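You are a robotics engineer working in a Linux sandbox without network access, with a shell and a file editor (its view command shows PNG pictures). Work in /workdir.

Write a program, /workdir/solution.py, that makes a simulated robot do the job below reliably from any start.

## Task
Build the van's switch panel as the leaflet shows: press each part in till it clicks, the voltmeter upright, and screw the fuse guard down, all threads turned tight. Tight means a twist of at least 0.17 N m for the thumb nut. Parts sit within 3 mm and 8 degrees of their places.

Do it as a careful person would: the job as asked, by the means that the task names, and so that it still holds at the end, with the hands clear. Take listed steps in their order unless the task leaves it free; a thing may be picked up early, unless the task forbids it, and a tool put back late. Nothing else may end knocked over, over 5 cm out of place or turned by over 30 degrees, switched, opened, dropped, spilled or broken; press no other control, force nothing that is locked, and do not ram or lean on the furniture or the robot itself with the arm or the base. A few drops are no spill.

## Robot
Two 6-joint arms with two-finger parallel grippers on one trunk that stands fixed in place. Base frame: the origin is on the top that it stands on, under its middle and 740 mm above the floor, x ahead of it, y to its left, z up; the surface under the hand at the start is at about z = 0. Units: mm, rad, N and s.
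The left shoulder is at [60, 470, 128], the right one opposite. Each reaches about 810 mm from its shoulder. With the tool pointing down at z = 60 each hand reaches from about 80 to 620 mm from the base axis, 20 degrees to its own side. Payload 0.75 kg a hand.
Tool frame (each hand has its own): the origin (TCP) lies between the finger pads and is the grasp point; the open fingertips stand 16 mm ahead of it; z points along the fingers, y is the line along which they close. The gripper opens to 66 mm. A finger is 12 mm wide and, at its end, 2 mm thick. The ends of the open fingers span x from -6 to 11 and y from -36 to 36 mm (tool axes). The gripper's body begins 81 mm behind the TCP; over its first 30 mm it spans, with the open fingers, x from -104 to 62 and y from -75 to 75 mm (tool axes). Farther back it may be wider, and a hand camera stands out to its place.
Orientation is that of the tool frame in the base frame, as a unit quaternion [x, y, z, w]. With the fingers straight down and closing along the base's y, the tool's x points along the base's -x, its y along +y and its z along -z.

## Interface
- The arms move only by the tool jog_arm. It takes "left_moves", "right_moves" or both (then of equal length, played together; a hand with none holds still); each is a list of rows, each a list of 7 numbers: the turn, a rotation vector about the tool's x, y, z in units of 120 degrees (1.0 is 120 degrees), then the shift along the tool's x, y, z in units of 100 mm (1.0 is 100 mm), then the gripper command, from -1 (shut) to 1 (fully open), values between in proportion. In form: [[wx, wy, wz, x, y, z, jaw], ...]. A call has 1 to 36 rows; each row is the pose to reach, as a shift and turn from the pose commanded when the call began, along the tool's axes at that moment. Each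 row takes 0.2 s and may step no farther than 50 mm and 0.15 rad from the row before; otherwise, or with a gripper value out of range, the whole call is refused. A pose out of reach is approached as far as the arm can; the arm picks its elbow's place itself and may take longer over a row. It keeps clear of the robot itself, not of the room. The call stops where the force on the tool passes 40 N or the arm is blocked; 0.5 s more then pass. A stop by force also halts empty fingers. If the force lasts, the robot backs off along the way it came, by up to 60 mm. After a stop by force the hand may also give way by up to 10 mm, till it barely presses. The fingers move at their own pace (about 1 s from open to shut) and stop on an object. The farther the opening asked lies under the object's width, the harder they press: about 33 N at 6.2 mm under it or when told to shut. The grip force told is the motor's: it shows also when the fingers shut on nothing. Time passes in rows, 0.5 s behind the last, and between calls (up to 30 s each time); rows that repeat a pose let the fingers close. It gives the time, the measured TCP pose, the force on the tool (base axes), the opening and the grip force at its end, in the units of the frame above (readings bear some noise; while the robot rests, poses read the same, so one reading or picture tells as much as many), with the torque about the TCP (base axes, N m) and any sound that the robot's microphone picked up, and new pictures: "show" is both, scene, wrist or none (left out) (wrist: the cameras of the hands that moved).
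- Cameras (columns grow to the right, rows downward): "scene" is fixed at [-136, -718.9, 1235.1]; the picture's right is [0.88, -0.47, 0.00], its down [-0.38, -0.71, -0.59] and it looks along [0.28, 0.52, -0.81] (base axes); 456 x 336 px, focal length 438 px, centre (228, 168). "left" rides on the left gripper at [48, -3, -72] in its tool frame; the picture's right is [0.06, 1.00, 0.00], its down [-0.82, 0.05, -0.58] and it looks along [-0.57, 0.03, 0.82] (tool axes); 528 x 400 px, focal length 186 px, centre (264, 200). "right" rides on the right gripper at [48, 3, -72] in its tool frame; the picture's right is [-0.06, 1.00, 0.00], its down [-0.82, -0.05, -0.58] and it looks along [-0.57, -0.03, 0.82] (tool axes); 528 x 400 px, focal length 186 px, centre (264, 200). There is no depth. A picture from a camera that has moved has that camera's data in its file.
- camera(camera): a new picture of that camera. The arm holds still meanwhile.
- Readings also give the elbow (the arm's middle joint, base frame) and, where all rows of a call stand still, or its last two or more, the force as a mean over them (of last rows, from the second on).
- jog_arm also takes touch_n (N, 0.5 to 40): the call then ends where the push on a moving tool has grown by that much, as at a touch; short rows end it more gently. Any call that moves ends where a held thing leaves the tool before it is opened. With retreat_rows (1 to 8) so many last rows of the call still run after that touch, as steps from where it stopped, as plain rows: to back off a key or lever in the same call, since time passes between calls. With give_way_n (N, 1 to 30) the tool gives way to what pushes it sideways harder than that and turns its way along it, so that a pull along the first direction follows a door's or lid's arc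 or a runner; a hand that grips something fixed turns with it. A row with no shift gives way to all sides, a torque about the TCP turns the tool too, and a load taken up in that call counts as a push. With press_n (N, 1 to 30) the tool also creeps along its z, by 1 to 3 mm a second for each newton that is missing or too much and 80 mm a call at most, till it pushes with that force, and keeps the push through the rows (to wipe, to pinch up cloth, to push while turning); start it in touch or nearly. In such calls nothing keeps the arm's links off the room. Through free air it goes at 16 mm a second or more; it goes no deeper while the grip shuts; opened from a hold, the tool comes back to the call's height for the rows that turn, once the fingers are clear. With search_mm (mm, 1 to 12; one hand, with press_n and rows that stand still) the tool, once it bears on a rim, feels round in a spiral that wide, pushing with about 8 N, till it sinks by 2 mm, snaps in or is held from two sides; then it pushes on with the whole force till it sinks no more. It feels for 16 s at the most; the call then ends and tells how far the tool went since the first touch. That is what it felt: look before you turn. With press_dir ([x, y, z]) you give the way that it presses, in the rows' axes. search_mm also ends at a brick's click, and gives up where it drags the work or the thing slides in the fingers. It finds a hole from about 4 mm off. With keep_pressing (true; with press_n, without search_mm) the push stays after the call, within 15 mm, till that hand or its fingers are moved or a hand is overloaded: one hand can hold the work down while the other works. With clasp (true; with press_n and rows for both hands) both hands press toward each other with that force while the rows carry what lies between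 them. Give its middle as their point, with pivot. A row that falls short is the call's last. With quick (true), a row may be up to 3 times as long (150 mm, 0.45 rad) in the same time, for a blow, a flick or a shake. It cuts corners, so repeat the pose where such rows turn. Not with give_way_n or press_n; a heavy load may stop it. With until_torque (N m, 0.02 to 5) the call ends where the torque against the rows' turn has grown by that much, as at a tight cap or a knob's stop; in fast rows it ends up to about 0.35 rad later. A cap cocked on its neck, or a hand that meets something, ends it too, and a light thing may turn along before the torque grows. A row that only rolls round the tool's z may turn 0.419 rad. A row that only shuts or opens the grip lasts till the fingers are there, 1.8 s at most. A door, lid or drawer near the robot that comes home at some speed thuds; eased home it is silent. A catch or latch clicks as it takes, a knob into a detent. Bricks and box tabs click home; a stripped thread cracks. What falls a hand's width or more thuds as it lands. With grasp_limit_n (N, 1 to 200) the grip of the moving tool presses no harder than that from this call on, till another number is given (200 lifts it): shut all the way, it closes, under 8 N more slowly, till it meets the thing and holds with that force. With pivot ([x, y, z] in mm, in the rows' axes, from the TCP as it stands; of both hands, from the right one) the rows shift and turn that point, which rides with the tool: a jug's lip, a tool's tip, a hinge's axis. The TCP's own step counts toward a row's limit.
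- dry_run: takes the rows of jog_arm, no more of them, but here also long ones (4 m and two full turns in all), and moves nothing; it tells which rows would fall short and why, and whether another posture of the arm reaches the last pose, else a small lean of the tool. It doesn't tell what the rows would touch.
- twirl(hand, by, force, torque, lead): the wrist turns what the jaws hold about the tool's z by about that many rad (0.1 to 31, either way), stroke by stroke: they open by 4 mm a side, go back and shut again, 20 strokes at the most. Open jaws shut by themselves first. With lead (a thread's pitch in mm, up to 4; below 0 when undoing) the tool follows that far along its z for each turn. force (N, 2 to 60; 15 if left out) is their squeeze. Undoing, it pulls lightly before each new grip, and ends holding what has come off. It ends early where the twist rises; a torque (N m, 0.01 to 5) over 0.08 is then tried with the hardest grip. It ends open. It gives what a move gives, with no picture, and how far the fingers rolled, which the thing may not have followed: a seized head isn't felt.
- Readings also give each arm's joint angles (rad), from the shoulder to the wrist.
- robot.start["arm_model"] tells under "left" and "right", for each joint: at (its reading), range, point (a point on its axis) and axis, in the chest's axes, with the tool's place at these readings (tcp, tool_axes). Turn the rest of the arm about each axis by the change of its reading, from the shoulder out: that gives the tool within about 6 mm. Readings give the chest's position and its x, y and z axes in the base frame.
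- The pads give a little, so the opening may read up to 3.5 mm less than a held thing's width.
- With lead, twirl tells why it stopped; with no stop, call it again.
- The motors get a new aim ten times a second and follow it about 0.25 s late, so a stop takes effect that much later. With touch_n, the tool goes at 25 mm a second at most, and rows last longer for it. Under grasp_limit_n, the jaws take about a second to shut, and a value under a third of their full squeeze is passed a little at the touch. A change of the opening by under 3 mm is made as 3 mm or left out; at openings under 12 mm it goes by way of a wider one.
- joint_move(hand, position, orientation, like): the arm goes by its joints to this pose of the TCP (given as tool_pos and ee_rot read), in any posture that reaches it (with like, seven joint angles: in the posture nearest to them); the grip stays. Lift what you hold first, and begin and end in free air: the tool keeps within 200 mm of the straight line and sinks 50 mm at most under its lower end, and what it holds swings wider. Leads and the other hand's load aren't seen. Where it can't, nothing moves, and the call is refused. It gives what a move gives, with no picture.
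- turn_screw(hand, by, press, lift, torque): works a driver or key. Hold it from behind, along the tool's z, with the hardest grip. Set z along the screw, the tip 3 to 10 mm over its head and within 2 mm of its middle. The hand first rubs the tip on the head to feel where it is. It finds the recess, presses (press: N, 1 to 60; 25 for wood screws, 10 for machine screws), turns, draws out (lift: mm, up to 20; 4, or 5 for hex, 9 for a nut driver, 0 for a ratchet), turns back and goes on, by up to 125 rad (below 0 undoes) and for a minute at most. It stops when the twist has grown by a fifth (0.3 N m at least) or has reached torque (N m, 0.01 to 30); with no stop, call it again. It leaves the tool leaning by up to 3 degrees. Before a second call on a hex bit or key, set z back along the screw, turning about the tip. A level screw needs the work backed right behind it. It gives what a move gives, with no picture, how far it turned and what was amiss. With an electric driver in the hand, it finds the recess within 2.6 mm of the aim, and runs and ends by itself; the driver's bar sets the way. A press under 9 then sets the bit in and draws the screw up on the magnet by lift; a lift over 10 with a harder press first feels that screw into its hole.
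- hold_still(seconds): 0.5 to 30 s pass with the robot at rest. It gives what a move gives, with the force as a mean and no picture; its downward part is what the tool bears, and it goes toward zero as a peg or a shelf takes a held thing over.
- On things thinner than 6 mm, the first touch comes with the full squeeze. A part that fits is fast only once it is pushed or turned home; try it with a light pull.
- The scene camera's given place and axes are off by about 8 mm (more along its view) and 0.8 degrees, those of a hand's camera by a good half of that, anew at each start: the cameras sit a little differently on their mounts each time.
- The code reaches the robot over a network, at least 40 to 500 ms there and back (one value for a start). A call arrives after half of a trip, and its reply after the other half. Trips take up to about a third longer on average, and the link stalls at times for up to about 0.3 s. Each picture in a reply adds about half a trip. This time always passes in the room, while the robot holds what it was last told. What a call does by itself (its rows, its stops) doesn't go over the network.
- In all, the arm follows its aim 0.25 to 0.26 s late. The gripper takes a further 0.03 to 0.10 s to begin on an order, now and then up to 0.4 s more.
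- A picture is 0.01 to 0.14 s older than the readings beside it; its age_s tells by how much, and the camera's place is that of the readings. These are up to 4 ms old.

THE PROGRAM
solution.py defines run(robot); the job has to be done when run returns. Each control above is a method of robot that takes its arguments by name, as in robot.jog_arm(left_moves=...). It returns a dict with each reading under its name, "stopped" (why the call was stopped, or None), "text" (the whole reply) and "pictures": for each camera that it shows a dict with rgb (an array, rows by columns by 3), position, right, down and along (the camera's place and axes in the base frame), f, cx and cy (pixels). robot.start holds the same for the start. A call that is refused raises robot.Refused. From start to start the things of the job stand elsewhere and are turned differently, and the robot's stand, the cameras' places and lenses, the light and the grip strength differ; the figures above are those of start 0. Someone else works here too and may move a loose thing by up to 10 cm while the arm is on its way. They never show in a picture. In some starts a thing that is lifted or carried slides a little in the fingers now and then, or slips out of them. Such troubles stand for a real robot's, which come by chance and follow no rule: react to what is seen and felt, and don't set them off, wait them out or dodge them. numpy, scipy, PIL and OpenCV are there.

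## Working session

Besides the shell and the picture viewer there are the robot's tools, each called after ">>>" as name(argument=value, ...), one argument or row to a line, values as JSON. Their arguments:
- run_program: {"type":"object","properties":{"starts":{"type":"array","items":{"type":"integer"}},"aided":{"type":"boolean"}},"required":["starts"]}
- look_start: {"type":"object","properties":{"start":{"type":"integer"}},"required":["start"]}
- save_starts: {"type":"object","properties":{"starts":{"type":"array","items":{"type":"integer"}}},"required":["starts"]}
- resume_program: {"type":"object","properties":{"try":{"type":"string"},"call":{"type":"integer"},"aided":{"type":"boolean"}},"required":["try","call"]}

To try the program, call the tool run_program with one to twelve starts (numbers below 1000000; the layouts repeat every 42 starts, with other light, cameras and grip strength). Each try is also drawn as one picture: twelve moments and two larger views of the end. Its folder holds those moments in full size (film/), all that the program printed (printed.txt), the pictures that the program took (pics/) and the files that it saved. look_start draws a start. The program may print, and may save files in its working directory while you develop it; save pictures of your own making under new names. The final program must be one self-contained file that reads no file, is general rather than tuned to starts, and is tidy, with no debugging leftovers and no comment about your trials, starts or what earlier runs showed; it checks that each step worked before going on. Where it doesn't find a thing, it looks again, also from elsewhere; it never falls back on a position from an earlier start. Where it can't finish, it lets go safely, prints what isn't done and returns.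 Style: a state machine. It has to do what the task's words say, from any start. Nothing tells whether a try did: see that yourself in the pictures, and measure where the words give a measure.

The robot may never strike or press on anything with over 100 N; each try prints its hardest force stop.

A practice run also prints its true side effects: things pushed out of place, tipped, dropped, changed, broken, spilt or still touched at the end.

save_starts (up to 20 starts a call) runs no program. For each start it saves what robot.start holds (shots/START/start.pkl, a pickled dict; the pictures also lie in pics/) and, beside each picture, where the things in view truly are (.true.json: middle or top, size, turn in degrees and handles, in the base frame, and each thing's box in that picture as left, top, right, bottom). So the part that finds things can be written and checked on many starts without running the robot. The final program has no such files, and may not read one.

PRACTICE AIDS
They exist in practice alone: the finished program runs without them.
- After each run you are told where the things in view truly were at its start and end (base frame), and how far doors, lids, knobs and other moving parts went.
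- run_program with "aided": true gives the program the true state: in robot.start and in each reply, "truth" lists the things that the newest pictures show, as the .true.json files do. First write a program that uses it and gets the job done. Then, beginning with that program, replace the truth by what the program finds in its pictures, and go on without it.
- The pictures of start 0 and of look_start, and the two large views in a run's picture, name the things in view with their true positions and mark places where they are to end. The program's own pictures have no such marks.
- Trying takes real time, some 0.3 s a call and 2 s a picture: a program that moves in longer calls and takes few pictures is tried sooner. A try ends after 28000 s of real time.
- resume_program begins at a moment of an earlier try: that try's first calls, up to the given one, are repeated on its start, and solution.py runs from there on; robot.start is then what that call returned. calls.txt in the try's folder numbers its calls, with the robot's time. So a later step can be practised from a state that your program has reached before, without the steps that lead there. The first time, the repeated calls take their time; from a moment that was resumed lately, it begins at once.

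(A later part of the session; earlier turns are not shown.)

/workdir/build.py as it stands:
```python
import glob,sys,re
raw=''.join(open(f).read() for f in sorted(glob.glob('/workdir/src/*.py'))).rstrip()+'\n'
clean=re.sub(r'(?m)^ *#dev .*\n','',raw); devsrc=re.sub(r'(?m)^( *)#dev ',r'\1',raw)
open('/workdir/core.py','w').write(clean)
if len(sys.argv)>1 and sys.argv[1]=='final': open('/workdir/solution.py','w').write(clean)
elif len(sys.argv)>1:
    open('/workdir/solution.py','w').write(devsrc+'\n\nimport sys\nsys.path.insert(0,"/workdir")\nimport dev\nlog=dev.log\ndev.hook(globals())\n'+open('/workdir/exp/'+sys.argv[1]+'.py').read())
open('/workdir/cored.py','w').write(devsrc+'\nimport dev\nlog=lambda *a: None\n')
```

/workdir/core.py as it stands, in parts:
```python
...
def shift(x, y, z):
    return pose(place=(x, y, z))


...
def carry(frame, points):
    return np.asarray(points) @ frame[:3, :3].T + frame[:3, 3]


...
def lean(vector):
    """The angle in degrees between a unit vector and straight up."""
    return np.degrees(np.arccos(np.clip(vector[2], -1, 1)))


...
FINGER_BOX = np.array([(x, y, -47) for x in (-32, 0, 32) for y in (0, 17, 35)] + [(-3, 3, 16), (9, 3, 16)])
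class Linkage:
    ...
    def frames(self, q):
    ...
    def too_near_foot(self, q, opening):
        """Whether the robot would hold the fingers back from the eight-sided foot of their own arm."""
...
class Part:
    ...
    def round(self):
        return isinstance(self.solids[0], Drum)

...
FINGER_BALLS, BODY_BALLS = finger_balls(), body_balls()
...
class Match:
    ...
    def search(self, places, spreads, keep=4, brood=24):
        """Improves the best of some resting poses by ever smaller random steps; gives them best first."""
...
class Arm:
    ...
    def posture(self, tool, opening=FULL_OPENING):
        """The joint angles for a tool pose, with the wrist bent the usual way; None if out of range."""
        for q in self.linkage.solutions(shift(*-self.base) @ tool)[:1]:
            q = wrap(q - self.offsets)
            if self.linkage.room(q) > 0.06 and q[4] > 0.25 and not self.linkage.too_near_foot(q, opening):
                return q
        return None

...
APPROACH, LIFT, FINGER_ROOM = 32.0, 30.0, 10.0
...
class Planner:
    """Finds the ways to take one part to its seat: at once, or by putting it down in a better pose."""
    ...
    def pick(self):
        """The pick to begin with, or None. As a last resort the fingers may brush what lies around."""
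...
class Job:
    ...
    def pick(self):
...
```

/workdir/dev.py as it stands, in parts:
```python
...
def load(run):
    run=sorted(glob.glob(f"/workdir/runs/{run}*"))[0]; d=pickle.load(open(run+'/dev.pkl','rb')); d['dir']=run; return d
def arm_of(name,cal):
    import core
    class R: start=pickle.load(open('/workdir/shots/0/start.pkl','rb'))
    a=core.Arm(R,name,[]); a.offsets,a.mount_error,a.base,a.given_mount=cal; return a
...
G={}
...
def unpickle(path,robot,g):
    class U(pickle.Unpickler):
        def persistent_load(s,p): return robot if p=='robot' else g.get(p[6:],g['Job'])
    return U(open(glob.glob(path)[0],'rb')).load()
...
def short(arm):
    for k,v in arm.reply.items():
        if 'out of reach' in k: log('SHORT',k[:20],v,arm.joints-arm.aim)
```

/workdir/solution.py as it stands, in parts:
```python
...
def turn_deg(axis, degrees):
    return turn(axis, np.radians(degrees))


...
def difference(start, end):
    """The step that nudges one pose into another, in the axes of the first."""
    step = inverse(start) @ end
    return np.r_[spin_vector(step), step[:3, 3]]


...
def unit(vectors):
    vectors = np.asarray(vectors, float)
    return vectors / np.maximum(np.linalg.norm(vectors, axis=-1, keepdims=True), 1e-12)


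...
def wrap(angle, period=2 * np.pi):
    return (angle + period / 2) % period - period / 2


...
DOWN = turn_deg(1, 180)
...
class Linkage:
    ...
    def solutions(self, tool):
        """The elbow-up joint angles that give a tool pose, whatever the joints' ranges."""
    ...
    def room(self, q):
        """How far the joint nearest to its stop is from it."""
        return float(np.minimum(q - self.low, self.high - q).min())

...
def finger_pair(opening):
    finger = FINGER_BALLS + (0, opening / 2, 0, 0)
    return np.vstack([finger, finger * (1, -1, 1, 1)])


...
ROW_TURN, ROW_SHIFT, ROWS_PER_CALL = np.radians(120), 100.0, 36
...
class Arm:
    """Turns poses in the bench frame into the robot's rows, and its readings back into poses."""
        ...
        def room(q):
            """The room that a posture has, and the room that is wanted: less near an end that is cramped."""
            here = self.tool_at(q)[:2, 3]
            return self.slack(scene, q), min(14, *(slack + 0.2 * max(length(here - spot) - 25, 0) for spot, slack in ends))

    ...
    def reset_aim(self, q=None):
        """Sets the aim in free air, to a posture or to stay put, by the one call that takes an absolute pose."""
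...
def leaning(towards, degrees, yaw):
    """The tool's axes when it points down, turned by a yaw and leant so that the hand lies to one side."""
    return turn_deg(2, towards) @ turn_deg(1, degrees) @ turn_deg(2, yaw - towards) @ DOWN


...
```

```bash
cd /workdir && grep -n "" runs/045_start145/log.txt | sed -n '/blue rocker/,$p' | cut -c1-220 | head -60; cat t71.py exp/ko.py
```

```text
8:found blue rocker 0.65 [-155.57  325.66   17.6 ] 70
9:found outlet 0.61 [ -78.98 -401.99   26.43] 3
10:found charger 0.59 [  12.1  -235.81   27.22] 0
11:found voltmeter 0.53 [-144.44 -245.51   24.68] 2
12:found left nut 0.7 [ 131.83 -326.36   18.46] 37
13:found right nut 0.68 [  -5.37 -416.46   17.4 ] 7
14:found knob 0.57 [ 142.14 -252.4    11.52] 78
15:found orange fuse 0.69 [ 20.42 444.45   3.7 ] 91
16:found brown fuse 0.66 [-35.22 255.01  11.65] 89
17:found blue fuse 0.61 [ 94.85 298.49  13.08] 85
18:found red fuse 0.59 [ 30.47 286.11  14.4 ] 87
19:found guard 0.59 [  67.2  -309.32   19.09] 1
20:lost: []
21:== choose [] call 47 t 207.5 cpu 56 view 40
22:== locate [yellow rocker] call 47 t 207.5 cpu 56 view 40
23:close v40 q 0.71 [-158.9  165.6   17. ] [0.23 0.47 0.83] 68 truth [-159.  165.   18.] yaw 166.0 tilt 71
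24:== pick [yellow rocker] call 51 t 254.3 cpu 58 view 43
25:plan 2.4 left tilt 37 lean 31 True 10.0
26:pre v43 q 0.71 [-158.3  165.    17. ] [ 0.5  -0.6   0.18] truth [-159.  165.   18.] yaw 166.0 tilt 71
27:at grasp 0.9 [-0.19  0.02 -0.78] [ 1.8 -2.5  0.7]
28:closed 42.9 43.2 [-0.3   0.07 -0.61]
29:== decide [yellow rocker] call 62 t 271.5 cpu 58 view 44
30:hand v44 q 0.68 [-158.9  163.4   47.6] [-0.   -0.   -0.   -0.04  0.23 -0.01] 42.9 truth [-160.  163.   48.] yaw 166.0 tilt 71
31:decide 1.0 [ 33.9 108.   48. ] 37.60861555670838
32:== insert [yellow rocker] call 63 t 271.5 cpu 59 view 45
33:hand v45 q 0.40 [ 33.4 107.8  75.2] [-0.    0.    0.    0.07  0.09 -0.  ] 42.9 truth [ 33. 108.  73.] yaw 90.0 tilt 1
34:console [ 0.5  -0.17  0.5 ]
35:lower 19.5 [-0.53  0.58 21.52] [ 0.1 -1.1  3. ]
36:reply stopped in row 2 (left hand): it sank and bears again, or is held from two sides; the commanded pose is now the measured one {"left joints allow a turn about the tool's z of": [4.712, -1.396], 'the left tool wen
37:hand v46 q 0.40 [ 34.6 108.   56.8] [-0.   -0.   -0.    0.09  0.04 -0.  ] 42.9 truth [ 34. 108.  55.] yaw 90.0 tilt 2
38:== inspect [yellow rocker] call 80 t 305.8 cpu 59 view 47
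39:seat v47 q 0.41 [ 34.2 108.2  57.8] [ 0.02  0.   -0.    0.25  0.17  9.84] truth [ 34. 108.  55.] yaw 90.0 tilt 2
40:== press [yellow rocker] call 81 t 305.8 cpu 60 view 48
41:push 0.0 [-0.23  0.57  9.74] [ 0.31 -0.09] [0. 0.] [-2.2  0.   0.6] []
42:push 0.0 [0.72 0.19 8.33] [ 0.31 -0.09] [0. 0.] [ 1.5 -1.6  0.2] []
43:push 0.0 [ 1.02 -0.38  8.03] [ 0.31 -0.09] [0. 0.] [0.  0.7 4.3] []
44:push 4.0 [1.06 0.19 7.49] [ 0.2  -0.06] [0. 0.] [-0.4  1.3  9. ] []
45:push 8.0 [0.98 0.07 6.63] [ 0.1  -0.03] [0. 0.] [ 0.3  0.2 12.5] []
46:push 12.0 [ 0.47 -0.06  4.27] [ 0. -0.] [0. 0.] [ 2.1 -0.6 10.1] []
47:push 12.0 [ 1.34 -0.    0.83] [ 0. -0.] [0. 0.] [ 0.   1.5 16.1] ['snap']
48:push 12.0 [ 1.28 -0.01  0.83] [ 0. -0.] [-0.24  0.  ] [ 3.5 -3.1 10.1] ['snap']
49:== done [yellow rocker] call 95 t 324.7 cpu 60 view 48
50:== choose [yellow rocker] call 95 t 324.7 cpu 60 view 48
51:== locate [blue rocker] call 95 t 324.7 cpu 60 view 48
52:close v48 q 0.69 [-156.6  326.3   17.6] [-0.99  0.6   0.02] 72 truth [-157.  326.   19.] yaw -168.0 tilt 75
53:== pick [blue rocker] call 100 t 344.7 cpu 61 view 51
54:plan 2.9 left tilt 30 lean 43 True 10.0
55:SHORT left hand out of rea row 5 (row 5: the arm would meet the robot's body; short by 5.0 mm and 0.0 rad) [ 0.   -0.06 -0.02 -0.03  0.05  0.07]
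56:SETBACK the left arm fell short of its aim
57:== recover [blue rocker] call 104 t 357.1 cpu 61 view 51
58:== choose [blue rocker] call 108 t 362.7 cpu 61 view 51
59:== locate [blue rocker] call 108 t 362.7 cpu 61 view 51
60:close v51 q 0.66 [-156.5  326.6   17.2] [-0.07  0.13 -0.09] 70 truth [-157.  326.   19.] yaw -168.0 tilt 75
61:== pick [blue rocker] call 112 t 380.0 cpu 63 view 54
62:plan 2.8 left tilt 30 lean 42 True 10.0
63:SHORT left hand out of rea row 2 (row 2: the arm would meet the robot's body; short by 9.0 mm and 0.0 rad) [ 0.   -0.05 -0.02 -0.03  0.04  0.06]
64:SETBACK the left arm fell short of its aim
65:== recover [blue rocker] call 116 t 391.8 cpu 63 view 54
66:== choose [blue rocker] call 120 t 397.4 cpu 63 view 54
67:== locate [blue rocker] call 120 t 397.4 cpu 63 view 54
import os; os.environ['OMP_NUM_THREADS']='1'
from t21 import *
import t21,core
def why(arm,scene,tool,opening,gap):
    if lean(-tool[:3,2])>STEEPEST_LEAN: return 'lean'
    if scene.slack(moved(tool,finger_pair(opening)),6)<gap: return 'fingers'
    qs=[]
    for k,place in enumerate((tool,tool@shift(0,0,-APPROACH),shift(0,0,LIFT)@tool)):
        q=arm.posture(place,opening)
        if q is None:
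            S=arm.linkage.solutions(shift(*-arm.base)@place)
            if not S: return 'reach'
            q=wrap(S[0]-arm.offsets); return f"{k}"+('foot' if arm.linkage.too_near_foot(q,opening) else 'q4' if q[4]<=.25 else f'room{np.minimum(q-arm.linkage.low,arm.linkage.high-q).argmin()}')
        qs.append(q)
    if scene.slack(moved(tool,BODY_BALLS),5)<4: return 'body'
    return 'ok' if np.isfinite(effort(arm,scene,tool,opening,gap)) else 'other'
for s in eval(sys.argv[1]):
  for seed in range(int(sys.argv[2])):
    t21.rng=np.random.default_rng(s+seed); b,arms,cy=bench_of(s)
    for p in b.parts:
        if p.place is None: continue
        c=p.place[:3,3]+(340,cy,0); r=np.hypot(c[0]-60,abs(c[1])-470)
        if r<158:
            arm=arms[int(c[1]<0)]; sc=b.scene(p); pl=Planner(arms,b,p)
            C=collections.Counter(why(arm,sc,p.place@g.tool,g.width+g.room,pl.gap) for g in makeshift_grasps(p) if not g.square)
            print(s,p.name,c.round(),round(r),round(lean(p.place[:3,2])),dict(C))
        p.place=p.seat
import pickle,re
def run(robot):
    arm=Arm(robot,'right',[]); arm.base=np.zeros(3)
    sh=np.array([60,-470,0.])
    at=lambda r,z,l,yaw,b=0: shift(*sh)@turn_deg(2,b)@shift(r,0,z)@turn_deg(1,l)@turn_deg(2,yaw)@DOWN
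    for yaw in (0,20,45,90,135):
        q=arm.posture(at(260,110,0,yaw)); arm.reset_aim(q); start=arm.linkage.tool(q)
        for jaw,z,l in ((1,18,0),(0,18,0),(1,18,40),(1,70,0),(1,130,0),(1,190,0)):
            lo,hi=90,220
            for _ in range(5):
                r=(lo+hi)/2; d=difference(start,at(r,z,l,yaw))
                t=robot.dry_run(right_moves=[np.r_[d[:3]/ROW_TURN,d[3:]/ROW_SHIFT,jaw].tolist()])['text']
                if 'every row' in t: hi=r
                else: lo=r; why=re.search(r'\(row 1: ([^;]*)',t).group(1)
            log('yaw',yaw,'jaw',jaw,'z',z,'lean',l,'r',hi,why if lo>90 else '')
    q=arm.posture(at(220,60,0,90)); arm.reset_aim(q)
    arm.glide(at(130,60,0,90)); log({k:v for k,v in arm.reply.items() if not k.startswith(('left_','chest')) and k not in('truth','pictures','text')}); log(arm.reply['text'][:700]); log(arm.tool[:3,3])
    arm.send([arm.aim]); log(arm.reply['text'][:300]); log(arm.tool[:3,3])
    rep=robot.jog_arm(right_moves=[[0,0,0,0,0,-.2,1]]); arm.take_readings(rep); log(rep['text'][:300]); log(arm.tool[:3,3])
```

```bash
cd /workdir; cp -r src src_v10; cat > t96.py <<'E'
import os; os.environ['OMP_NUM_THREADS']='1'
import core; from core import *
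import dev,pickle,re,glob
g=vars(core); dev.G['_g']=g
class R: pass
d=dev.unpickle('/workdir/runs/045_start145/m/100.pkl',R(),g); job=d['job']; part=job.part
way=Planner(job.arms,job.bench,part).pick(); _,arm,grasp,place,_=way
for back in (APPROACH,0):
    tool=place@grasp.tool@shift(0,0,-back); q=arm.posture(tool,50); L=arm.linkage; T=L.tool(q); print(q, T, L.shoulder, L.low, L.high)
    for nm,pts in (('finger',np.vstack([FINGER_BOX+(0,26,0),(FINGER_BOX+(0,26,0))*(1,-1,1)])),('body',BODY_BALLS[:,:3])):
        P=carry(T,pts)-L.shoulder; r=np.hypot(P[:,0],P[:,1]); i=r.argmin(); print(nm,pts[i],r[i],P[i])
    print([ (f[:3,3]-L.shoulder).round() for f in L.frames(q)])
E
python3 t96.py; grep -h SHORT runs/04[1-5]*/log.txt runs/029*/log.txt | cut -c1-200 | sed 's/row [0-9]*//g' | awk '{$1="";print}' | cut -c1-90 | sort | uniq -c | sort -rn | head -30; grep -c SHORT runs/04[1-5]*/log.txt runs/029*/log.txt | grep -v ":0"; ls runs/028*; cat runs/028*/log.txt | cut -c1-200 | head -40
```

```text
[-0.01 -0.22  2.72  0.84  1.09  0.32] [[ -0.55  -0.82  -0.19 195.24]
 [ -0.54   0.52  -0.66 339.05]
 [  0.64  -0.26  -0.72  48.13]
 [  0.     0.     0.     1.  ]] [ 59.9 469.9 127.9] [-3.05 -1.82  0.03 -3.05 -1.83 -3.05] [3.05 1.22 3.11 3.05 2.2  3.05]
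finger [ 32  61 -47] 115.093117483158 [ 76.95 -85.59 -41.08]
body [ 20.  67. -92.] 98.58251577465835 [ 87.1  -46.17 -17.67]
[array([0., 0., 0.]), array([0., 0., 0.]), array([ -6.,  -0., 306.]), array([173.,   1.,  65.]), array([173.,   1.,  65.]), array([ 135., -131.,  -80.])]
[ 0.12 -0.12  2.76  0.99  0.95  0.24] [[ -0.55  -0.82  -0.19 189.14]
 [ -0.54   0.52  -0.66 318.24]
 [  0.64  -0.26  -0.73  24.74]
 [  0.     0.     0.     1.  ]] [ 59.9 469.9 127.9] [-3.05 -1.82  0.03 -3.05 -1.83 -3.05] [3.05 1.22 3.11 3.05 2.2  3.05]
finger [  0  61 -47] 125.42678607744284 [ 88.3  -89.08 -84.79]
body [ 20.  67. -92.] 105.16861128397319 [ 80.99 -67.1  -40.92]
[array([0., 0., 0.]), array([0., 0., 0.]), array([ 24.,  -3., 305.]), array([167., -20.,  42.]), array([167., -20.,  42.]), array([ 129., -152., -103.])]
      9  left hand out of rea (: the arm would meet the robot's body; short by 4.0 mm and 0.0 rad)
      4  left hand out of rea (: the arm would meet the robot's body; short by 5.0 mm and 0.0 rad)
      3  left hand out of rea (: the arm would meet the robot's body; short by 9.0 mm and 0.0 rad)
      2  left hand out of rea (: the arm would meet the robot's body; short by 6.0 mm and 0.0 rad)
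      2  left hand out of rea (: the arm would meet the robot's body; short by 1.0 mm and 0.105 ra
      1  left hand out of rea (: the arm would meet the robot's body; short by 8.0 mm and 0.0 rad)
      1  left hand out of rea (: the arm would meet the robot's body; short by 7.0 mm and 0.105 ra
      1  left hand out of rea (: the arm would meet the robot's body; short by 7.0 mm and 0.0 rad)
      1  left hand out of rea (: the arm would meet the robot's body; short by 3.0 mm and 0.087 ra
      1  left hand out of rea (: the arm would meet the robot's body; short by 2.0 mm and 0.122 ra
      1  left hand out of rea (: the arm would meet the robot's body; short by 2.0 mm and 0.105 ra
      1  left hand out of rea (: the arm would meet the robot's body; short by 2.0 mm and 0.087 ra
      1  left hand out of rea (: the arm would meet the robot's body; short by 10.0 mm and 0.0 rad
      1  left hand out of rea (: the arm would meet the robot's body; short by 1.0 mm and 0.087 ra
      1  left hand out of rea (: the arm would meet the robot's body; short by 1.0 mm and 0.07 rad
      1  left hand out of rea (: the arm would meet the robot's body; short by 1.0 mm and 0.052 ra
      1  left hand out of rea (: the arm would meet the robot's body; short by 0.0 mm and 0.052 ra
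      1  left hand out of rea (: joint 6 at its end (1 is at the shoulder); short by 2.0 mm and 0.
runs/045_start145/log.txt:21
runs/045_start159/log.txt:4
runs/045_start164/log.txt:8
calls.txt
film
film.png
log.txt
pics
printed.txt
solution.py
open 66 b 0 yaw 0 [(136, 136), (118, 128), (114, 118), (126, 136)]
open 66 b 0 yaw 40 [(168, 168), (148, 158), (138, 142), (158, 168)]
open 66 b 0 yaw 90 [(170, 172), (152, 162), (144, 146), (168, 172)]
open 66 b 0 yaw 180 [(158, 136), (124, 130), (118, 118), (136, 136)]
open 66 b 40 yaw 0 [(134, 136), (118, 128), (112, 118), (126, 136)]
open 66 b 40 yaw -40 [(172, 168), (152, 158), (142, 142), (160, 168)]
open 66 b 40 yaw 140 [(172, 168), (152, 158), (138, 142), (162, 168)]
open 66 b 40 yaw 90 [(178, 172), (158, 162), (150, 146), (172, 172)]
open 26 b 0 yaw 0 [(138, 136), (120, 128), (114, 118), (128, 136)]
open 26 b 0 yaw 40 [(152, 168), (136, 158), (124, 142), (144, 168)]
open 26 b 0 yaw 90 [(150, 172), (134, 162), (126, 146), (146, 172)]
open 26 b 0 yaw 180 [(158, 136), (124, 130), (116, 118), (136, 136)]
open 26 b 40 yaw 0 [(142, 136), (124, 128), (118, 118), (132, 136)]
open 26 b 40 yaw -40 [(162, 168), (144, 158), (132, 142), (152, 168)]
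open 26 b 40 yaw 140 [(162, 168), (142, 158), (130, 142), (154, 168)]
open 26 b 40 yaw 90 [(158, 172), (140, 162), (132, 146), (152, 172)]
```

```bash
cd /workdir && cat > exp/ko2.py <<'E'
import pickle,re
def run(robot):
    arm=Arm(robot,'right',[]); arm.base=np.zeros(3); L=arm.linkage
    sh=np.array([60,-470,0.]); rng=np.random.default_rng(1); out=[]
    arm.reset_aim(arm.posture(shift(*sh)@turn_deg(2,30)@shift(290,0,130)@turn_deg(2,0)@DOWN)); start=L.tool(arm.aim)
    while len(out)<900:
        b,r,z=rng.uniform(-50,120),rng.uniform(110,230),rng.uniform(12,110)
        T=shift(*sh)@turn_deg(2,b)@shift(r,0,z)@leaning(rng.uniform(0,360),rng.uniform(0,57),rng.uniform(0,360))
        S=L.solutions(T)
        if not S: continue
        q=wrap(S[0]); o=rng.choice([25,45,53,66])
        if L.room(q)<0.06 or q[4]<0.25: continue
        pts=np.vstack([finger_pair(o)[:,:3],BODY_BALLS[:,:3]]); P=carry(T,pts)-L.shoulder
        rr=np.hypot(P[:,0],P[:,1])
        if rr.min()>135 or rr.min()<60 or P[:,2].min()<-128: continue
        away=unit(np.r_[(T[:3,3]-sh)[:2],0])
        rows=[]
        for X in (shift(*(110*away+(0,0,50)))@T,T):
            d=difference(start,X); rows.append(np.r_[d[:3]/ROW_TURN,d[3:]/ROW_SHIFT,2*o/66-1].tolist())
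        try: t=robot.dry_run(right_moves=rows)['text']
        except Exception as e: t='REF '+str(e)
        out.append((T,q,o,t[:400]))
        if len(out)%50==0: pickle.dump(out,open('ko.pkl','wb'))
E
python3 build.py ko2 && tail -5 solution.py
```

```text
            d=difference(start,X); rows.append(np.r_[d[:3]/ROW_TURN,d[3:]/ROW_SHIFT,2*o/66-1].tolist())
        try: t=robot.dry_run(right_moves=rows)['text']
        except Exception as e: t='REF '+str(e)
        out.append((T,q,o,t[:400]))
        if len(out)%50==0: pickle.dump(out,open('ko.pkl','wb'))
```

>>> run_program(
  starts=[0],
  aided=true,
)

```text
start 0: the program ran to its end; ended at 159 s after 901 calls; force stops 0; side effects: none; picture: runs/046_start0/film.png
truly, at the start (base frame, mm): fuse guard middle [406.0, -302.0, 18.0], turned 93.0 degrees; rocker module middle [180.0, 392.0, 17.0], turned 173.0 degrees; rocker module middle [196.0, 271.0, 21.0], turned -17.0 degrees; rocker module middle [175.0, 180.0, 16.0], turned -172.0 degrees; rocker module middle [374.0, 304.0, 21.0], turned 13.0 degrees; blade fuse middle [411.0, 255.0, 12.0], turned 69.0 degrees; blade fuse middle [434.0, 398.0, 12.0], turned 173.0 degrees; blade fuse middle [237.0, 407.0, 12.0], turned 142.0 degrees; blade fuse middle [320.0, 323.0, 12.0], turned 8.0 degrees; voltmeter middle [216.0, -268.0, 26.0], turned -161.0 degrees; charging module middle [503.0, -289.0, 17.0], turned -89.0 degrees; outlet module middle [199.0, -198.0, 26.0], turned 79.0 degrees; dimmer knob middle [326.0, -374.0, 17.0], turned -8.0 degrees; thumb nut middle [345.0, -316.0, 16.0], turned 87.0 degrees; thumb nut middle [286.0, -456.0, 12.0], turned -33.0 degrees; switch console middle [340.0, -20.0, 45.0], turned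 -90.0 degrees
truly, at the end (base frame, mm): fuse guard middle [406.0, -302.0, 18.0], turned 93.0 degrees; rocker module middle [180.0, 392.0, 17.0], turned 173.0 degrees; rocker module middle [196.0, 271.0, 21.0], turned -17.0 degrees; rocker module middle [175.0, 180.0, 16.0], turned -172.0 degrees; rocker module middle [374.0, 304.0, 21.0], turned 13.0 degrees; blade fuse middle [411.0, 255.0, 12.0], turned 69.0 degrees; blade fuse middle [434.0, 398.0, 12.0], turned 173.0 degrees; blade fuse middle [237.0, 407.0, 12.0], turned 142.0 degrees; blade fuse middle [320.0, 323.0, 12.0], turned 8.0 degrees; voltmeter middle [216.0, -268.0, 26.0], turned -161.0 degrees; charging module middle [503.0, -289.0, 17.0], turned -89.0 degrees; outlet module middle [199.0, -198.0, 26.0], turned 79.0 degrees; dimmer knob middle [326.0, -374.0, 17.0], turned -8.0 degrees; thumb nut middle [345.0, -316.0, 16.0], turned 87.0 degrees; thumb nut middle [286.0, -456.0, 12.0], turned -33.0 degrees; switch console middle [340.0, -20.0, 45.0], turned -90.0 degrees
```

```bash
cd /workdir; cat > t97.py <<'E'
from core import *
import pickle,re,collections
np.set_printoptions(precision=1,suppress=True,linewidth=200)
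D=pickle.load(open('runs/046_start0/ko.pkl','rb'))
class R: start=pickle.load(open('shots/0/start.pkl','rb'))
L=Arm(R,'right',[]).linkage
print(collections.Counter(re.sub(r'[-\d.]+ (mm|rad)','',t)[:170] for *_,t in D).most_common(12))
E
python3 t97.py
```

```text
[('every row is in reach', 467), ("right hand would fall short: row 2 (row 2: the arm would meet the robot's body; short by  and ; no clear posture reaches the last pose from here; it does with the tool tu", 160), ("right hand would fall short: row 2 (row 2: the arm would meet the robot's body; short by  and ; no clear posture reaches the last pose from here)", 156), ('right hand would fall short: row 1, 2 (row 1: joint 6 at its end (1 is at the shoulder); short by  and ; another posture of the arm reaches the last pose)', 72), ('right hand would fall short: row 1, 2 (row 1: joint 6 at its end (1 is at the shoulder); short by  and ; no clear posture reaches the last pose from here; it does with th', 28), ('right hand would fall short: row 1, 2 (row 1: joint 6 at its end (1 is at the shoulder); short by  and ; no clear posture reaches the last pose from here)', 11), ('right hand would fall short: row 2 (row 2: joint 6 at its end (1 is at the shoulder); short by  and ; another posture of the arm reaches the last pose)', 2), ('right hand would fall short: row 2 (row 2: joint 6 at its end (1 is at the shoulder); short by  and ; no clear posture reaches the last pose from here; it does with the t', 2), ('right hand would fall short: row 1 (row 1: joint 6 at its end (1 is at the shoulder); short by  and ; another posture of the arm reaches the last pose)', 1), ("right hand would fall short: row 2 (row 2: the arm would meet the robot's body; short by  and ; another posture of the arm reaches the last pose)", 1)]
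```

```bash
cd /workdir && cat >> t97.py <<'E'
from scipy.optimize import minimize
X=[(T,q,o,'every row' not in t and 'another posture' not in t,float(m.group(1)) if (m:=re.search(r"body; short by ([\d.]+)",t)) else 0) for T,q,o,t in D]
y=np.array([x[3] for x in X]); old=np.array([L.too_near_foot(q,o) for T,q,o,*_ in X])
print('bad',y.sum(),'old missed',(y&~old).sum(),'old false',(~y&old).sum(), 'q2 of bad',np.percentile([x[1][2] for x in X if x[3]],[0,5,50]))
def gap(T,pts,top=10):
    x,yy,z=(carry(T,pts)-L.shoulder).T
    r=np.hypot(x,yy)-8*abs(np.sin(2*np.arctan2(yy,x)))
    return np.where(z<top,r,999).min()
def fb(o): f=FINGER_BOX+(0,o/2,0); return np.vstack([f,f*(1,-1,1)])
rail=np.array([(x,y,z) for x in(-32,28) for y in np.linspace(-75,75,7) for z in(-81,-100)])
brk=np.array([(x,y,z) for x in(-104,-70) for y in(-22,22) for z in(-81,-130)])
cam=np.array([(x,y,z) for x in(46,62) for y in(-8,8) for z in(-72,-94)])
for (T,q,o,bad,s),m in zip(X,old):
    if bad and not m: print(round(q[2],2),o,'short',s,[round(gap(T,p,t)) for p in(fb(o),rail,brk,cam) for t in(10,60)],'z',round(T[2,3]),'lean',round(lean(-T[:3,2])))
pickle.dump((X,old),open('/tmp/ko.pkl','wb'))
E
python3 t97.py | tail -n +2 | head -90
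```

```text
bad 357 old missed 63 old false 107 q2 of bad [2.3 2.4 2.7]
2.95 53 short 33.0 [107, 107, 61, 61, 134, 134, 117, 117] z 57 lean 48
2.65 25 short 12.0 [108, 108, 88, 88, 153, 153, 157, 157] z 41 lean 7
2.69 25 short 6.0 [131, 131, 103, 103, 102, 102, 204, 204] z 33 lean 31
2.84 25 short 38.0 [145, 145, 116, 116, 72, 72, 199, 199] z 26 lean 30
2.5 66 short 6.0 [105, 105, 134, 133, 222, 222, 112, 112] z 43 lean 30
2.5 45 short 6.0 [113, 87, 999, 81, 999, 187, 999, 134] z 89 lean 13
2.92 45 short 16.0 [115, 115, 77, 77, 91, 91, 167, 167] z 40 lean 33
2.68 53 short 15.0 [117, 117, 86, 86, 999, 123, 176, 176] z 60 lean 54
3.04 66 short 44.0 [106, 106, 64, 64, 93, 93, 141, 141] z 31 lean 46
2.84 45 short 0 [133, 133, 111, 111, 46, 46, 199, 189] z 77 lean 45
2.95 66 short 0 [107, 107, 75, 75, 73, 73, 162, 162] z 17 lean 36
2.79 66 short 0 [132, 132, 118, 118, 52, 52, 201, 201] z 63 lean 39
3.02 45 short 19.0 [142, 142, 90, 90, 118, 118, 152, 152] z 43 lean 55
2.7 45 short 8.0 [113, 113, 91, 91, 174, 174, 152, 151] z 37 lean 30
2.81 45 short 16.0 [152, 152, 121, 121, 63, 63, 999, 197] z 62 lean 38
3.02 45 short 27.0 [115, 115, 64, 64, 101, 101, 148, 131] z 74 lean 50
2.86 66 short 0 [104, 104, 78, 78, 67, 54, 176, 176] z 53 lean 47
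2.81 53 short 8.0 [130, 130, 96, 96, 177, 156, 163, 163] z 39 lean 25
2.84 53 short 4.0 [132, 132, 92, 92, 178, 154, 164, 152] z 64 lean 33
2.69 25 short 0 [129, 129, 117, 112, 67, 67, 204, 204] z 33 lean 33
2.78 45 short 8.0 [126, 126, 92, 92, 189, 165, 152, 152] z 33 lean 35
2.97 66 short 17.0 [131, 131, 98, 98, 999, 185, 85, 85] z 55 lean 43
2.98 25 short 0 [128, 128, 75, 75, 110, 72, 156, 156] z 75 lean 51
2.55 53 short 0 [109, 109, 120, 98, 130, 130, 999, 194] z 84 lean 49
2.76 53 short 16.0 [108, 108, 80, 80, 157, 157, 155, 146] z 45 lean 36
2.56 25 short 9.0 [115, 97, 999, 74, 999, 138, 999, 153] z 87 lean 6
2.71 45 short 8.0 [115, 115, 93, 93, 133, 116, 190, 190] z 28 lean 32
2.72 25 short 7.0 [114, 114, 85, 85, 180, 175, 147, 147] z 21 lean 8
2.36 66 short 6.0 [106, 106, 176, 140, 228, 228, 157, 151] z 61 lean 43
2.78 45 short 18.0 [110, 110, 87, 87, 156, 141, 157, 157] z 24 lean 19
2.96 66 short 19.0 [128, 128, 89, 89, 999, 127, 147, 147] z 53 lean 51
2.86 53 short 6.0 [132, 132, 116, 116, 215, 198, 89, 89] z 34 lean 23
2.86 25 short 19.0 [112, 112, 85, 85, 198, 198, 95, 95] z 23 lean 54
3.01 53 short 0 [120, 120, 75, 75, 59, 59, 162, 162] z 55 lean 57
3.01 45 short 14.0 [127, 127, 92, 92, 999, 146, 98, 98] z 41 lean 46
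2.75 66 short 0 [164, 164, 150, 150, 74, 74, 229, 229] z 43 lean 47
2.95 25 short 16.0 [134, 134, 84, 84, 147, 116, 143, 143] z 70 lean 43
2.98 25 short 12.0 [128, 128, 84, 84, 171, 171, 113, 113] z 35 lean 43
2.74 45 short 4.0 [134, 134, 101, 101, 159, 143, 192, 192] z 28 lean 19
2.76 53 short 0 [115, 115, 90, 90, 118, 85, 188, 188] z 44 lean 56
2.82 66 short 0 [167, 167, 136, 136, 59, 59, 217, 206] z 51 lean 36
2.89 45 short 0 [146, 146, 98, 98, 146, 113, 177, 177] z 49 lean 50
2.8 53 short 4.0 [131, 131, 98, 98, 999, 149, 165, 165] z 51 lean 40
2.63 45 short 10.0 [106, 106, 93, 90, 999, 150, 159, 159] z 59 lean 45
2.72 25 short 0 [122, 122, 88, 88, 141, 141, 173, 173] z 32 lean 35
2.97 45 short 0 [156, 156, 112, 112, 64, 64, 999, 179] z 59 lean 53
2.89 45 short 0 [136, 136, 93, 93, 84, 84, 999, 170] z 72 lean 49
2.85 25 short 39.0 [162, 162, 132, 132, 55, 55, 213, 202] z 50 lean 40
2.37 25 short 7.0 [110, 110, 154, 154, 160, 118, 206, 206] z 32 lean 49
3.0 66 short 0 [124, 124, 80, 80, 45, 45, 171, 148] z 60 lean 56
2.91 66 short 8.0 [111, 111, 81, 81, 51, 51, 176, 176] z 53 lean 45
2.77 66 short 16.0 [128, 128, 119, 113, 219, 210, 90, 90] z 53 lean 57
2.87 53 short 10.0 [134, 134, 93, 93, 182, 154, 142, 142] z 30 lean 56
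2.81 25 short 11.0 [110, 110, 65, 65, 127, 114, 161, 153] z 60 lean 23
2.78 66 short 13.0 [115, 115, 85, 85, 999, 118, 170, 170] z 55 lean 41
2.87 53 short 0 [145, 145, 124, 124, 46, 46, 198, 198] z 38 lean 42
2.95 45 short 12.0 [148, 148, 101, 101, 90, 90, 999, 165] z 102 lean 54
3.01 53 short 69.0 [108, 108, 68, 68, 53, 53, 162, 147] z 52 lean 44
3.04 53 short 23.0 [131, 131, 83, 83, 160, 120, 133, 133] z 61 lean 53
2.49 25 short 17.0 [110, 99, 999, 91, 999, 148, 999, 152] z 90 lean 20
2.85 53 short 20.0 [110, 110, 81, 81, 153, 133, 148, 148] z 40 lean 25
2.98 45 short 34.0 [123, 123, 100, 100, 196, 171, 73, 73] z 25 lean 33
2.66 45 short 11.0 [110, 110, 92, 92, 166, 166, 158, 156] z 38 lean 40
```

```bash
cd /workdir && cat > t98.py <<'E'
from core import *
import pickle
np.set_printoptions(precision=1,suppress=True,linewidth=200)
X,old=pickle.load(open('/tmp/ko.pkl','rb')); y=np.array([x[3] for x in X]); short=np.array([x[4] for x in X])
sh=np.array([59.9,-470.1,127.9])
def fb(o): f=FINGER_BOX+(0,o/2,0); return np.vstack([f,f*(1,-1,1)])
def gaps(fn,top,oct_=8):
    out=[]
    for T,q,o,*_ in X:
        x,yy,z=(carry(T,fn(o))-sh).T
        r=np.hypot(x,yy)-oct_*abs(np.sin(2*np.arctan2(yy,x)))
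        out.append(np.where(z<top,r,999).min())
    return np.array(out)
print('old',(y&~old).sum(),(~y&old).sum())
for top in (10,30,45,60):
  for oc in (0,8):
    F=gaps(fb,top,oc); B=gaps(lambda o:BODY_BALLS[BODY_BALLS[:,3]<20,:3],top,oc)
    best=sorted((4*(y&~p).sum()+(~y&p).sum(),(y&~p).sum(),(~y&p).sum(),a,b) for a in range(92,118,2) for b in range(90,126,2) for p in [(F<a)|(B<b)])
    print(top,oc,[tuple(map(int,b)) for b in best[:3]])
E
python3 t98.py
```

```text
old 63 107
10 0 [(229, 12, 181, 110, 114), (230, 10, 190, 112, 114), (231, 9, 195, 110, 116)]
10 8 [(227, 11, 183, 104, 108), (231, 15, 171, 104, 104), (233, 10, 193, 106, 108)]
30 0 [(279, 12, 231, 112, 108), (280, 14, 224, 110, 108), (280, 19, 204, 106, 108)]
30 8 [(277, 8, 245, 104, 108), (280, 12, 232, 104, 104), (281, 7, 253, 106, 108)]
45 0 [(294, 12, 246, 112, 108), (294, 14, 238, 112, 106), (295, 16, 231, 110, 106)]
45 8 [(296, 12, 248, 104, 104), (298, 8, 266, 104, 108), (299, 10, 259, 104, 106)]
60 0 [(304, 12, 256, 112, 108), (305, 14, 249, 112, 106), (308, 14, 252, 110, 108)]
60 8 [(308, 12, 260, 104, 104), (310, 16, 246, 104, 102), (312, 11, 268, 106, 104)]
```

```bash
cd /workdir && cat >> t98.py <<'E'
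print()
F=gaps(fb,10); 
for nm,fn in (('balls',lambda o:BODY_BALLS[BODY_BALLS[:,3]<20,:3]),):
  for top in (-30,-10,10):
    B=gaps(fn,top)
    for b in (90,96,100,104,108,112):
        p=(F<104)|(B<b); print(nm,top,b,(y&~p).sum(),(~y&p).sum())
# where are the false exclusions?
for (T,q,o,bad,s),m in list(zip(X,old))[:400]:
    if m and not bad:
        P=carry(T,fb(o))-sh; r=np.hypot(P[:,0],P[:,1])-8*abs(np.sin(2*np.arctan2(P[:,1],P[:,0]))); i=np.where(P[:,2]<10,r,999).argmin(); print(o,fb(o)[i],round(r[i]),'z',round(P[i,2]+128),end=' | ')
E
python3 t98.py | tail -n +10
```

```text
balls -30 90 44 105
balls -30 96 37 107
balls -30 100 32 109
balls -30 104 26 111
balls -30 108 21 114
balls -30 112 16 116
balls -10 90 39 124
balls -10 96 34 130
balls -10 100 26 133
balls -10 104 16 137
balls -10 108 12 148
balls -10 112 10 155
balls 10 90 38 145
balls 10 96 33 154
balls 10 100 24 159
balls 10 104 15 171
balls 10 108 11 183
balls 10 112 9 205
53 [ 32.  -61.5 -47. ] 102 z 126 | 53 [  9.  -29.5  16. ] 75 z 105 | 66 [ 32.  68. -47.] 97 z 89 | 66 [-3. 36. 16.] 90 z 109 | 66 [-32.  68. -47.] 62 z 119 | 66 [ 32.  68. -47.] 86 z 129 | 25 [-32.  -47.5 -47. ] 97 z 103 | 66 [-32.  68. -47.] 93 z 106 | 66 [-32. -68. -47.] 93 z 75 | 25 [ 9.  15.5 16. ] 100 z 97 | 45 [-32.   57.5 -47. ] 82 z 134 | 45 [-32.   57.5 -47. ] 92 z 125 | 66 [-32.  68. -47.] 98 z 74 | 66 [ 32. -68. -47.] 100 z 67 | 53 [-32.  -61.5 -47. ] 89 z 109 | 25 [-32.   12.5 -47. ] 97 z 135 | 45 [-32.  -57.5 -47. ] 95 z 106 | 25 [ 32.  -47.5 -47. ] 98 z 119 | 66 [-32. -68. -47.] 94 z 134 | 53 [ -3.  -29.5  16. ] 95 z 103 | 53 [ 32.   61.5 -47. ] 96 z 119 | 25 [-32.  -47.5 -47. ] 101 z 106 | 66 [-32.  68. -47.] 93 z 128 | 53 [-32.  -61.5 -47. ] 101 z 111 | 66 [  9. -36.  16.] 73 z 112 | 66 [ -3. -36.  16.] 88 z 112 | 66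 [ 32.  68. -47.] 86 z 123 | 53 [ 32.   26.5 -47. ] 96 z 130 | 53 [-32.   61.5 -47. ] 80 z 117 | 45 [-32.  -57.5 -47. ] 80 z 126 | 66 [-32.  68. -47.] 74 z 133 | 66 [-32. -68. -47.] 91 z 98 | 45 [-32.  -39.5 -47. ] 103 z 135 | 45 [-32.  -39.5 -47. ] 74 z 129 | 66 [ 9. 36. 16.] 70 z 96 | 66 [-32.  68. -47.] 100 z 137 | 66 [ 32. -68. -47.] 90 z 103 | 66 [  9. -36.  16.] 87 z 87 | 45 [ 32.  -39.5 -47. ] 67 z 135 | 66 [ 32.  68. -47.] 95 z 120 | 25 [  0.  -47.5 -47. ] 101 z 129 | 45 [-3.  25.5 16. ] 86 z 109 | 66 [ 32.  68. -47.] 88 z 127 | 45 [-32.  -22.5 -47. ] 97 z 134 | 
```

```bash
cd /workdir && cat > t99.py <<'E'
from core import *
import pickle
from scipy.optimize import differential_evolution
np.set_printoptions(precision=2,suppress=True,linewidth=200)
X,old=pickle.load(open('/tmp/ko.pkl','rb')); y=np.array([x[3] for x in X]); short=np.array([x[4] for x in X])
sh=np.array([59.9,-470.1,0])
def fb(o): f=FINGER_BOX+(0,o/2,0); return np.vstack([f,f*(1,-1,1)])
def fp(o): return finger_pair(o)[::3,:3]
BB=BODY_BALLS[BODY_BALLS[:,3]<20,:3]
def cyl(fn):
    P=np.array([carry(T,fn(o))-sh for T,q,o,*_ in X]); return np.hypot(P[...,0],P[...,1]),abs(np.sin(2*np.arctan2(P[...,1],P[...,0]))),P[...,2]
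for nm,f in (('box',fb),('real',fp)):
    F,B=cyl(f),cyl(lambda o:BB)
    def g(p):
        R,oc,z0,k,Rmin,mb,top=p
        G=lambda C:np.where(C[2]<top,C[0]-np.maximum(R+oc*C[1]-k*np.maximum(C[2]-z0,0),Rmin),99).min(1)
        return np.minimum(G(F),G(B)-mb)
    def loss(p): d=g(p); return (np.where(y,2,1)/(1+np.exp(np.where(y,-d,d)/1.5))).sum()
    r=differential_evolution(loss,[(90,135),(0,12),(20,130),(0,3),(30,100),(-15,20),(100,220)],maxiter=60,popsize=10,seed=0,polish=False)
    p=g(r.x)<0; print(nm,r.x,round(r.fun),'missed',(y&~p).sum(),'false',(~y&p).sum(), 'short of missed',np.sort(short[y&~p]))
E
python3 t99.py
```

```text
box [117.14   4.9   88.4    2.4   41.91  -0.96 183.43] 132 missed 22 false 78 short of missed [ 0.  0.  0.  0.  0.  4.  4.  5.  5.  5.  6.  6.  7.  8.  9. 12. 12. 14. 16. 16. 17. 21.]
real [115.12   5.1   89.73   2.59  54.11   0.76 101.22] 112 missed 20 false 56 short of missed [ 0.  0.  0.  0.  4.  4.  5.  6.  6.  7.  7.  7.  9. 11. 12. 12. 12. 16. 16. 16.]
```

```bash
cd /workdir && cat >> t99.py <<'E'
print()
F,B=cyl(fb),cyl(lambda o:BB); Fr=cyl(fp)
def g(p):
    z0,k,Rmin,mb,z1,mf=p
    G=lambda C,z0:(C[0]-np.maximum(104+8*C[1]-k*np.maximum(C[2]-z0,0),Rmin)).min(1)
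    return np.minimum(np.minimum(G(F,z0),G(B,z1)-mb),G(Fr,z0)-mf)
def loss(p): d=g(p); return (np.where(y,2,1)/(1+np.exp(np.where(y,-d,d)/1.5))).sum()
r=differential_evolution(loss,[(20,130),(0,4),(0,100),(-15,20),(20,130),(-20,15)],maxiter=60,popsize=10,seed=0,polish=False)
p=g(r.x)<0; print(r.x,round(r.fun),'missed',(y&~p).sum(),'false',(~y&p).sum(), 'short of missed',np.sort(short[y&~p]))
low=np.array([T[2,3]<45 for T,*_ in X]); print('low',low.sum(),'old',(y&~old&low).sum(),(~y&old&low).sum(),'new',(y&~p&low).sum(),(~y&p&low).sum())
E
sed -i 's/^for nm,f in .*/for nm,f in ():/' t99.py; python3 t99.py
```

```text
[82.62  3.98 22.98 10.54 89.27 11.74] 99 missed 20 false 49 short of missed [ 0.  0.  0.  0.  4.  4.  6.  7.  8.  9. 11. 12. 12. 12. 12. 16. 16. 16. 17. 17.]
low 228 old 30 4 new 4 13
```

```bash
cd /workdir; cat > t100.py <<'E'
from core import *
import pickle
np.set_printoptions(precision=2,suppress=True,linewidth=200)
X,old=pickle.load(open('/tmp/ko.pkl','rb')); y=np.array([x[3] for x in X]); short=np.array([x[4] for x in X])
sh=np.array([59.9,-470.1,0]); low=np.array([T[2,3]<45 for T,*_ in X])
def fb(o): f=FINGER_BOX+(0,o/2,0); return np.vstack([f,f*(1,-1,1)])
BB=BODY_BALLS[BODY_BALLS[:,3]<20,:3]
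def cyl(fn):
    P=np.array([carry(T,fn(o))-sh for T,q,o,*_ in X]); return np.hypot(P[...,0],P[...,1])-8*abs(np.sin(2*np.arctan2(P[...,1],P[...,0]))),P[...,2]
F,B=cyl(fb),cyl(lambda o:BB)
for tf in (85,95,105,138):
  for tb in (95,105,115):
    for rb in (106,110,114):
        p=((F[0]<104)&(F[1]<tf)).any(1)|((B[0]<rb)&(B[1]<tb)).any(1)
        print(tf,tb,rb,'all',(y&~p).sum(),(~y&p).sum(),'low',(y&~p&low).sum(),(~y&p&low).sum())
E
python3 t100.py
```

```text
85 95 106 all 110 14 low 24 5
85 95 110 all 105 15 low 22 5
85 95 114 all 100 16 low 18 6
85 105 106 all 105 30 low 22 10
85 105 110 all 100 34 low 19 10
85 105 114 all 97 38 low 17 13
85 115 106 all 98 43 low 20 15
85 115 110 all 94 50 low 18 17
85 115 114 all 91 57 low 16 19
95 95 106 all 82 31 low 15 6
95 95 110 all 77 32 low 13 6
95 95 114 all 72 33 low 9 7
95 105 106 all 77 47 low 13 11
95 105 110 all 73 51 low 10 11
95 105 114 all 70 55 low 8 14
95 115 106 all 71 60 low 11 16
95 115 110 all 67 67 low 9 18
95 115 114 all 64 72 low 7 20
105 95 106 all 58 52 low 11 6
105 95 110 all 53 53 low 9 6
105 95 114 all 48 54 low 5 7
105 105 106 all 53 68 low 9 11
105 105 110 all 49 72 low 6 11
105 105 114 all 46 76 low 4 14
105 115 106 all 48 80 low 8 16
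105 115 110 all 45 87 low 6 18
105 115 114 all 42 92 low 4 20
138 95 106 all 24 112 low 10 6
138 95 110 all 19 113 low 8 6
138 95 114 all 14 114 low 4 7
138 105 106 all 19 127 low 8 11
138 105 110 all 15 131 low 5 11
138 105 114 all 12 135 low 3 14
138 115 106 all 14 139 low 7 16
138 115 110 all 11 146 low 5 18
138 115 114 all 8 151 low 3 20
```

```bash
cd /workdir && grep -n -i -E "voltmeter|SETBACK|^close|review" runs/045_start164/log.txt | cut -c1-170 | head -40; echo; grep -n -i -E "voltmeter|SETBACK|review" runs/045_start159/log.txt | cut -c1-170 | head -14
```

```text
19:found voltmeter 0.48 [-240.23  404.43   15.26] 86
23:close v40 q 0.74 [103.2 282.7  20.3] [ 0.22  0.06 -0.3 ] 82 
28:closed 42.8 43.2 [ 0.66  0.8  -0.33]
54:close v48 q 0.71 [ 73.2 349.4  20.1] [-0.44  0.45  0.18] 83 truth [ 74. 349.  21.] yaw -160.0 tilt 84
59:closed 42.8 43.2 [1.23 1.03 0.15]
84:close v56 q 0.74 [-159.7  284.2   16.3] [-0.21  0.07 -0.55] 100 truth [-159.  284.   18.] yaw 171.0 tilt 103
89:closed 42.8 43.2 [-0.36  0.64 -0.97]
98:close v62 q 0.75 [-111.6  119.7   20.4] [ 1.27 -0.65 -0.12] 83 truth [-111.  120.   21.] yaw 0.0 tilt 84
103:closed 42.8 43.2 [ 0.11 -2.25  0.61]
127:close v70 q 0.72 [-93.1 411.6  20.3] [-0.46  0.29  0.26] 81 truth [-92. 411.  21.] yaw -39.0 tilt 84
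132:closed 42.8 43.2 [-0.1  -0.34 -1.24]
141:close v76 q 0.73 [-110.2    0.3   20.9] [ 2.11 -0.86  0.34] 82 truth [-110.    0.   21.] yaw -30.0 tilt 84
146:closed 42.8 43.2 [ 0.87 -2.84  1.39]
159:close v83 q 0.55 [32.9 -9.  61.9] [ 0.84 -0.93 -6.14] 5 truth [33. -9. 63.] yaw 90.0 tilt 6
175:== locate [voltmeter] call 300 t 764.2 cpu 109 view 86
208:SETBACK it found no way there; nothing moved
209:== recover [voltmeter] call 304 t 783.8 cpu 109 view 87
211:SETBACK the left arm fell short of its aim
212:== recover [voltmeter] call 308 t 791.3 cpu 109 view 87
213:== choose [voltmeter] call 312 t 796.5 cpu 109 view 87
214:== locate [voltmeter] call 312 t 796.5 cpu 109 view 87
247:SETBACK it found no way there; nothing moved
248:== recover [voltmeter] call 314 t 804.6 cpu 109 view 87
249:== choose [voltmeter] call 318 t 811.5 cpu 109 view 87
250:== locate [voltmeter] call 318 t 811.5 cpu 109 view 87
251:close v87 q 0.39 [-235.   402.2   22.3] [ 5.23 -2.19  7.03] 131 truth [ -28. -460.   16.] yaw 7.0 tilt 81
253:== pick [voltmeter] call 323 t 830.7 cpu 111 view 90
254:SETBACK there is no way to grip it
255:== recover [voltmeter] call 323 t 830.7 cpu 111 view 90
256:== choose [voltmeter] call 327 t 838.0 cpu 111 view 90
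257:== locate [voltmeter] call 327 t 838.0 cpu 111 view 90
258:close v90 q 0.43 [-231.2  404.    17.5] [ 4.23  2.54 -6.03] 82 truth [ -28. -460.   16.] yaw 7.0 tilt 81
260:== pick [voltmeter] call 332 t 854.0 cpu 112 view 93
261:SETBACK there is no way to grip it
262:== recover [voltmeter] call 332 t 854.0 cpu 112 view 93
263:== choose [voltmeter] call 336 t 861.0 cpu 112 view 93
264:== locate [voltmeter] call 336 t 861.0 cpu 112 view 93
266:SETBACK the left arm fell short of its aim
267:== recover [voltmeter] call 340 t 873.8 cpu 113 view 94
268:== choose [voltmeter] call 344 t 879.4 cpu 113 view 94

19:found voltmeter 0.47 [-199.8   457.48   17.4 ] 86
190:== locate [voltmeter] call 329 t 955.7 cpu 118 view 90
192:SETBACK the left arm fell short of its aim
193:== recover [voltmeter] call 334 t 979.4 cpu 118 view 91
194:== choose [voltmeter] call 338 t 986.4 cpu 118 view 91
195:== locate [voltmeter] call 338 t 986.4 cpu 118 view 91
197:SETBACK the left arm fell short of its aim
198:== recover [voltmeter] call 342 t 994.8 cpu 118 view 92
199:== choose [voltmeter] call 346 t 1001.9 cpu 118 view 92
200:== locate [voltmeter] call 346 t 1001.9 cpu 118 view 92
203:== pick [voltmeter] call 350 t 1024.2 cpu 120 view 95
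204:SETBACK there is no way to grip it
205:== recover [voltmeter] call 350 t 1024.2 cpu 120 view 95
206:== choose [voltmeter] call 354 t 1032.8 cpu 120 view 95
```

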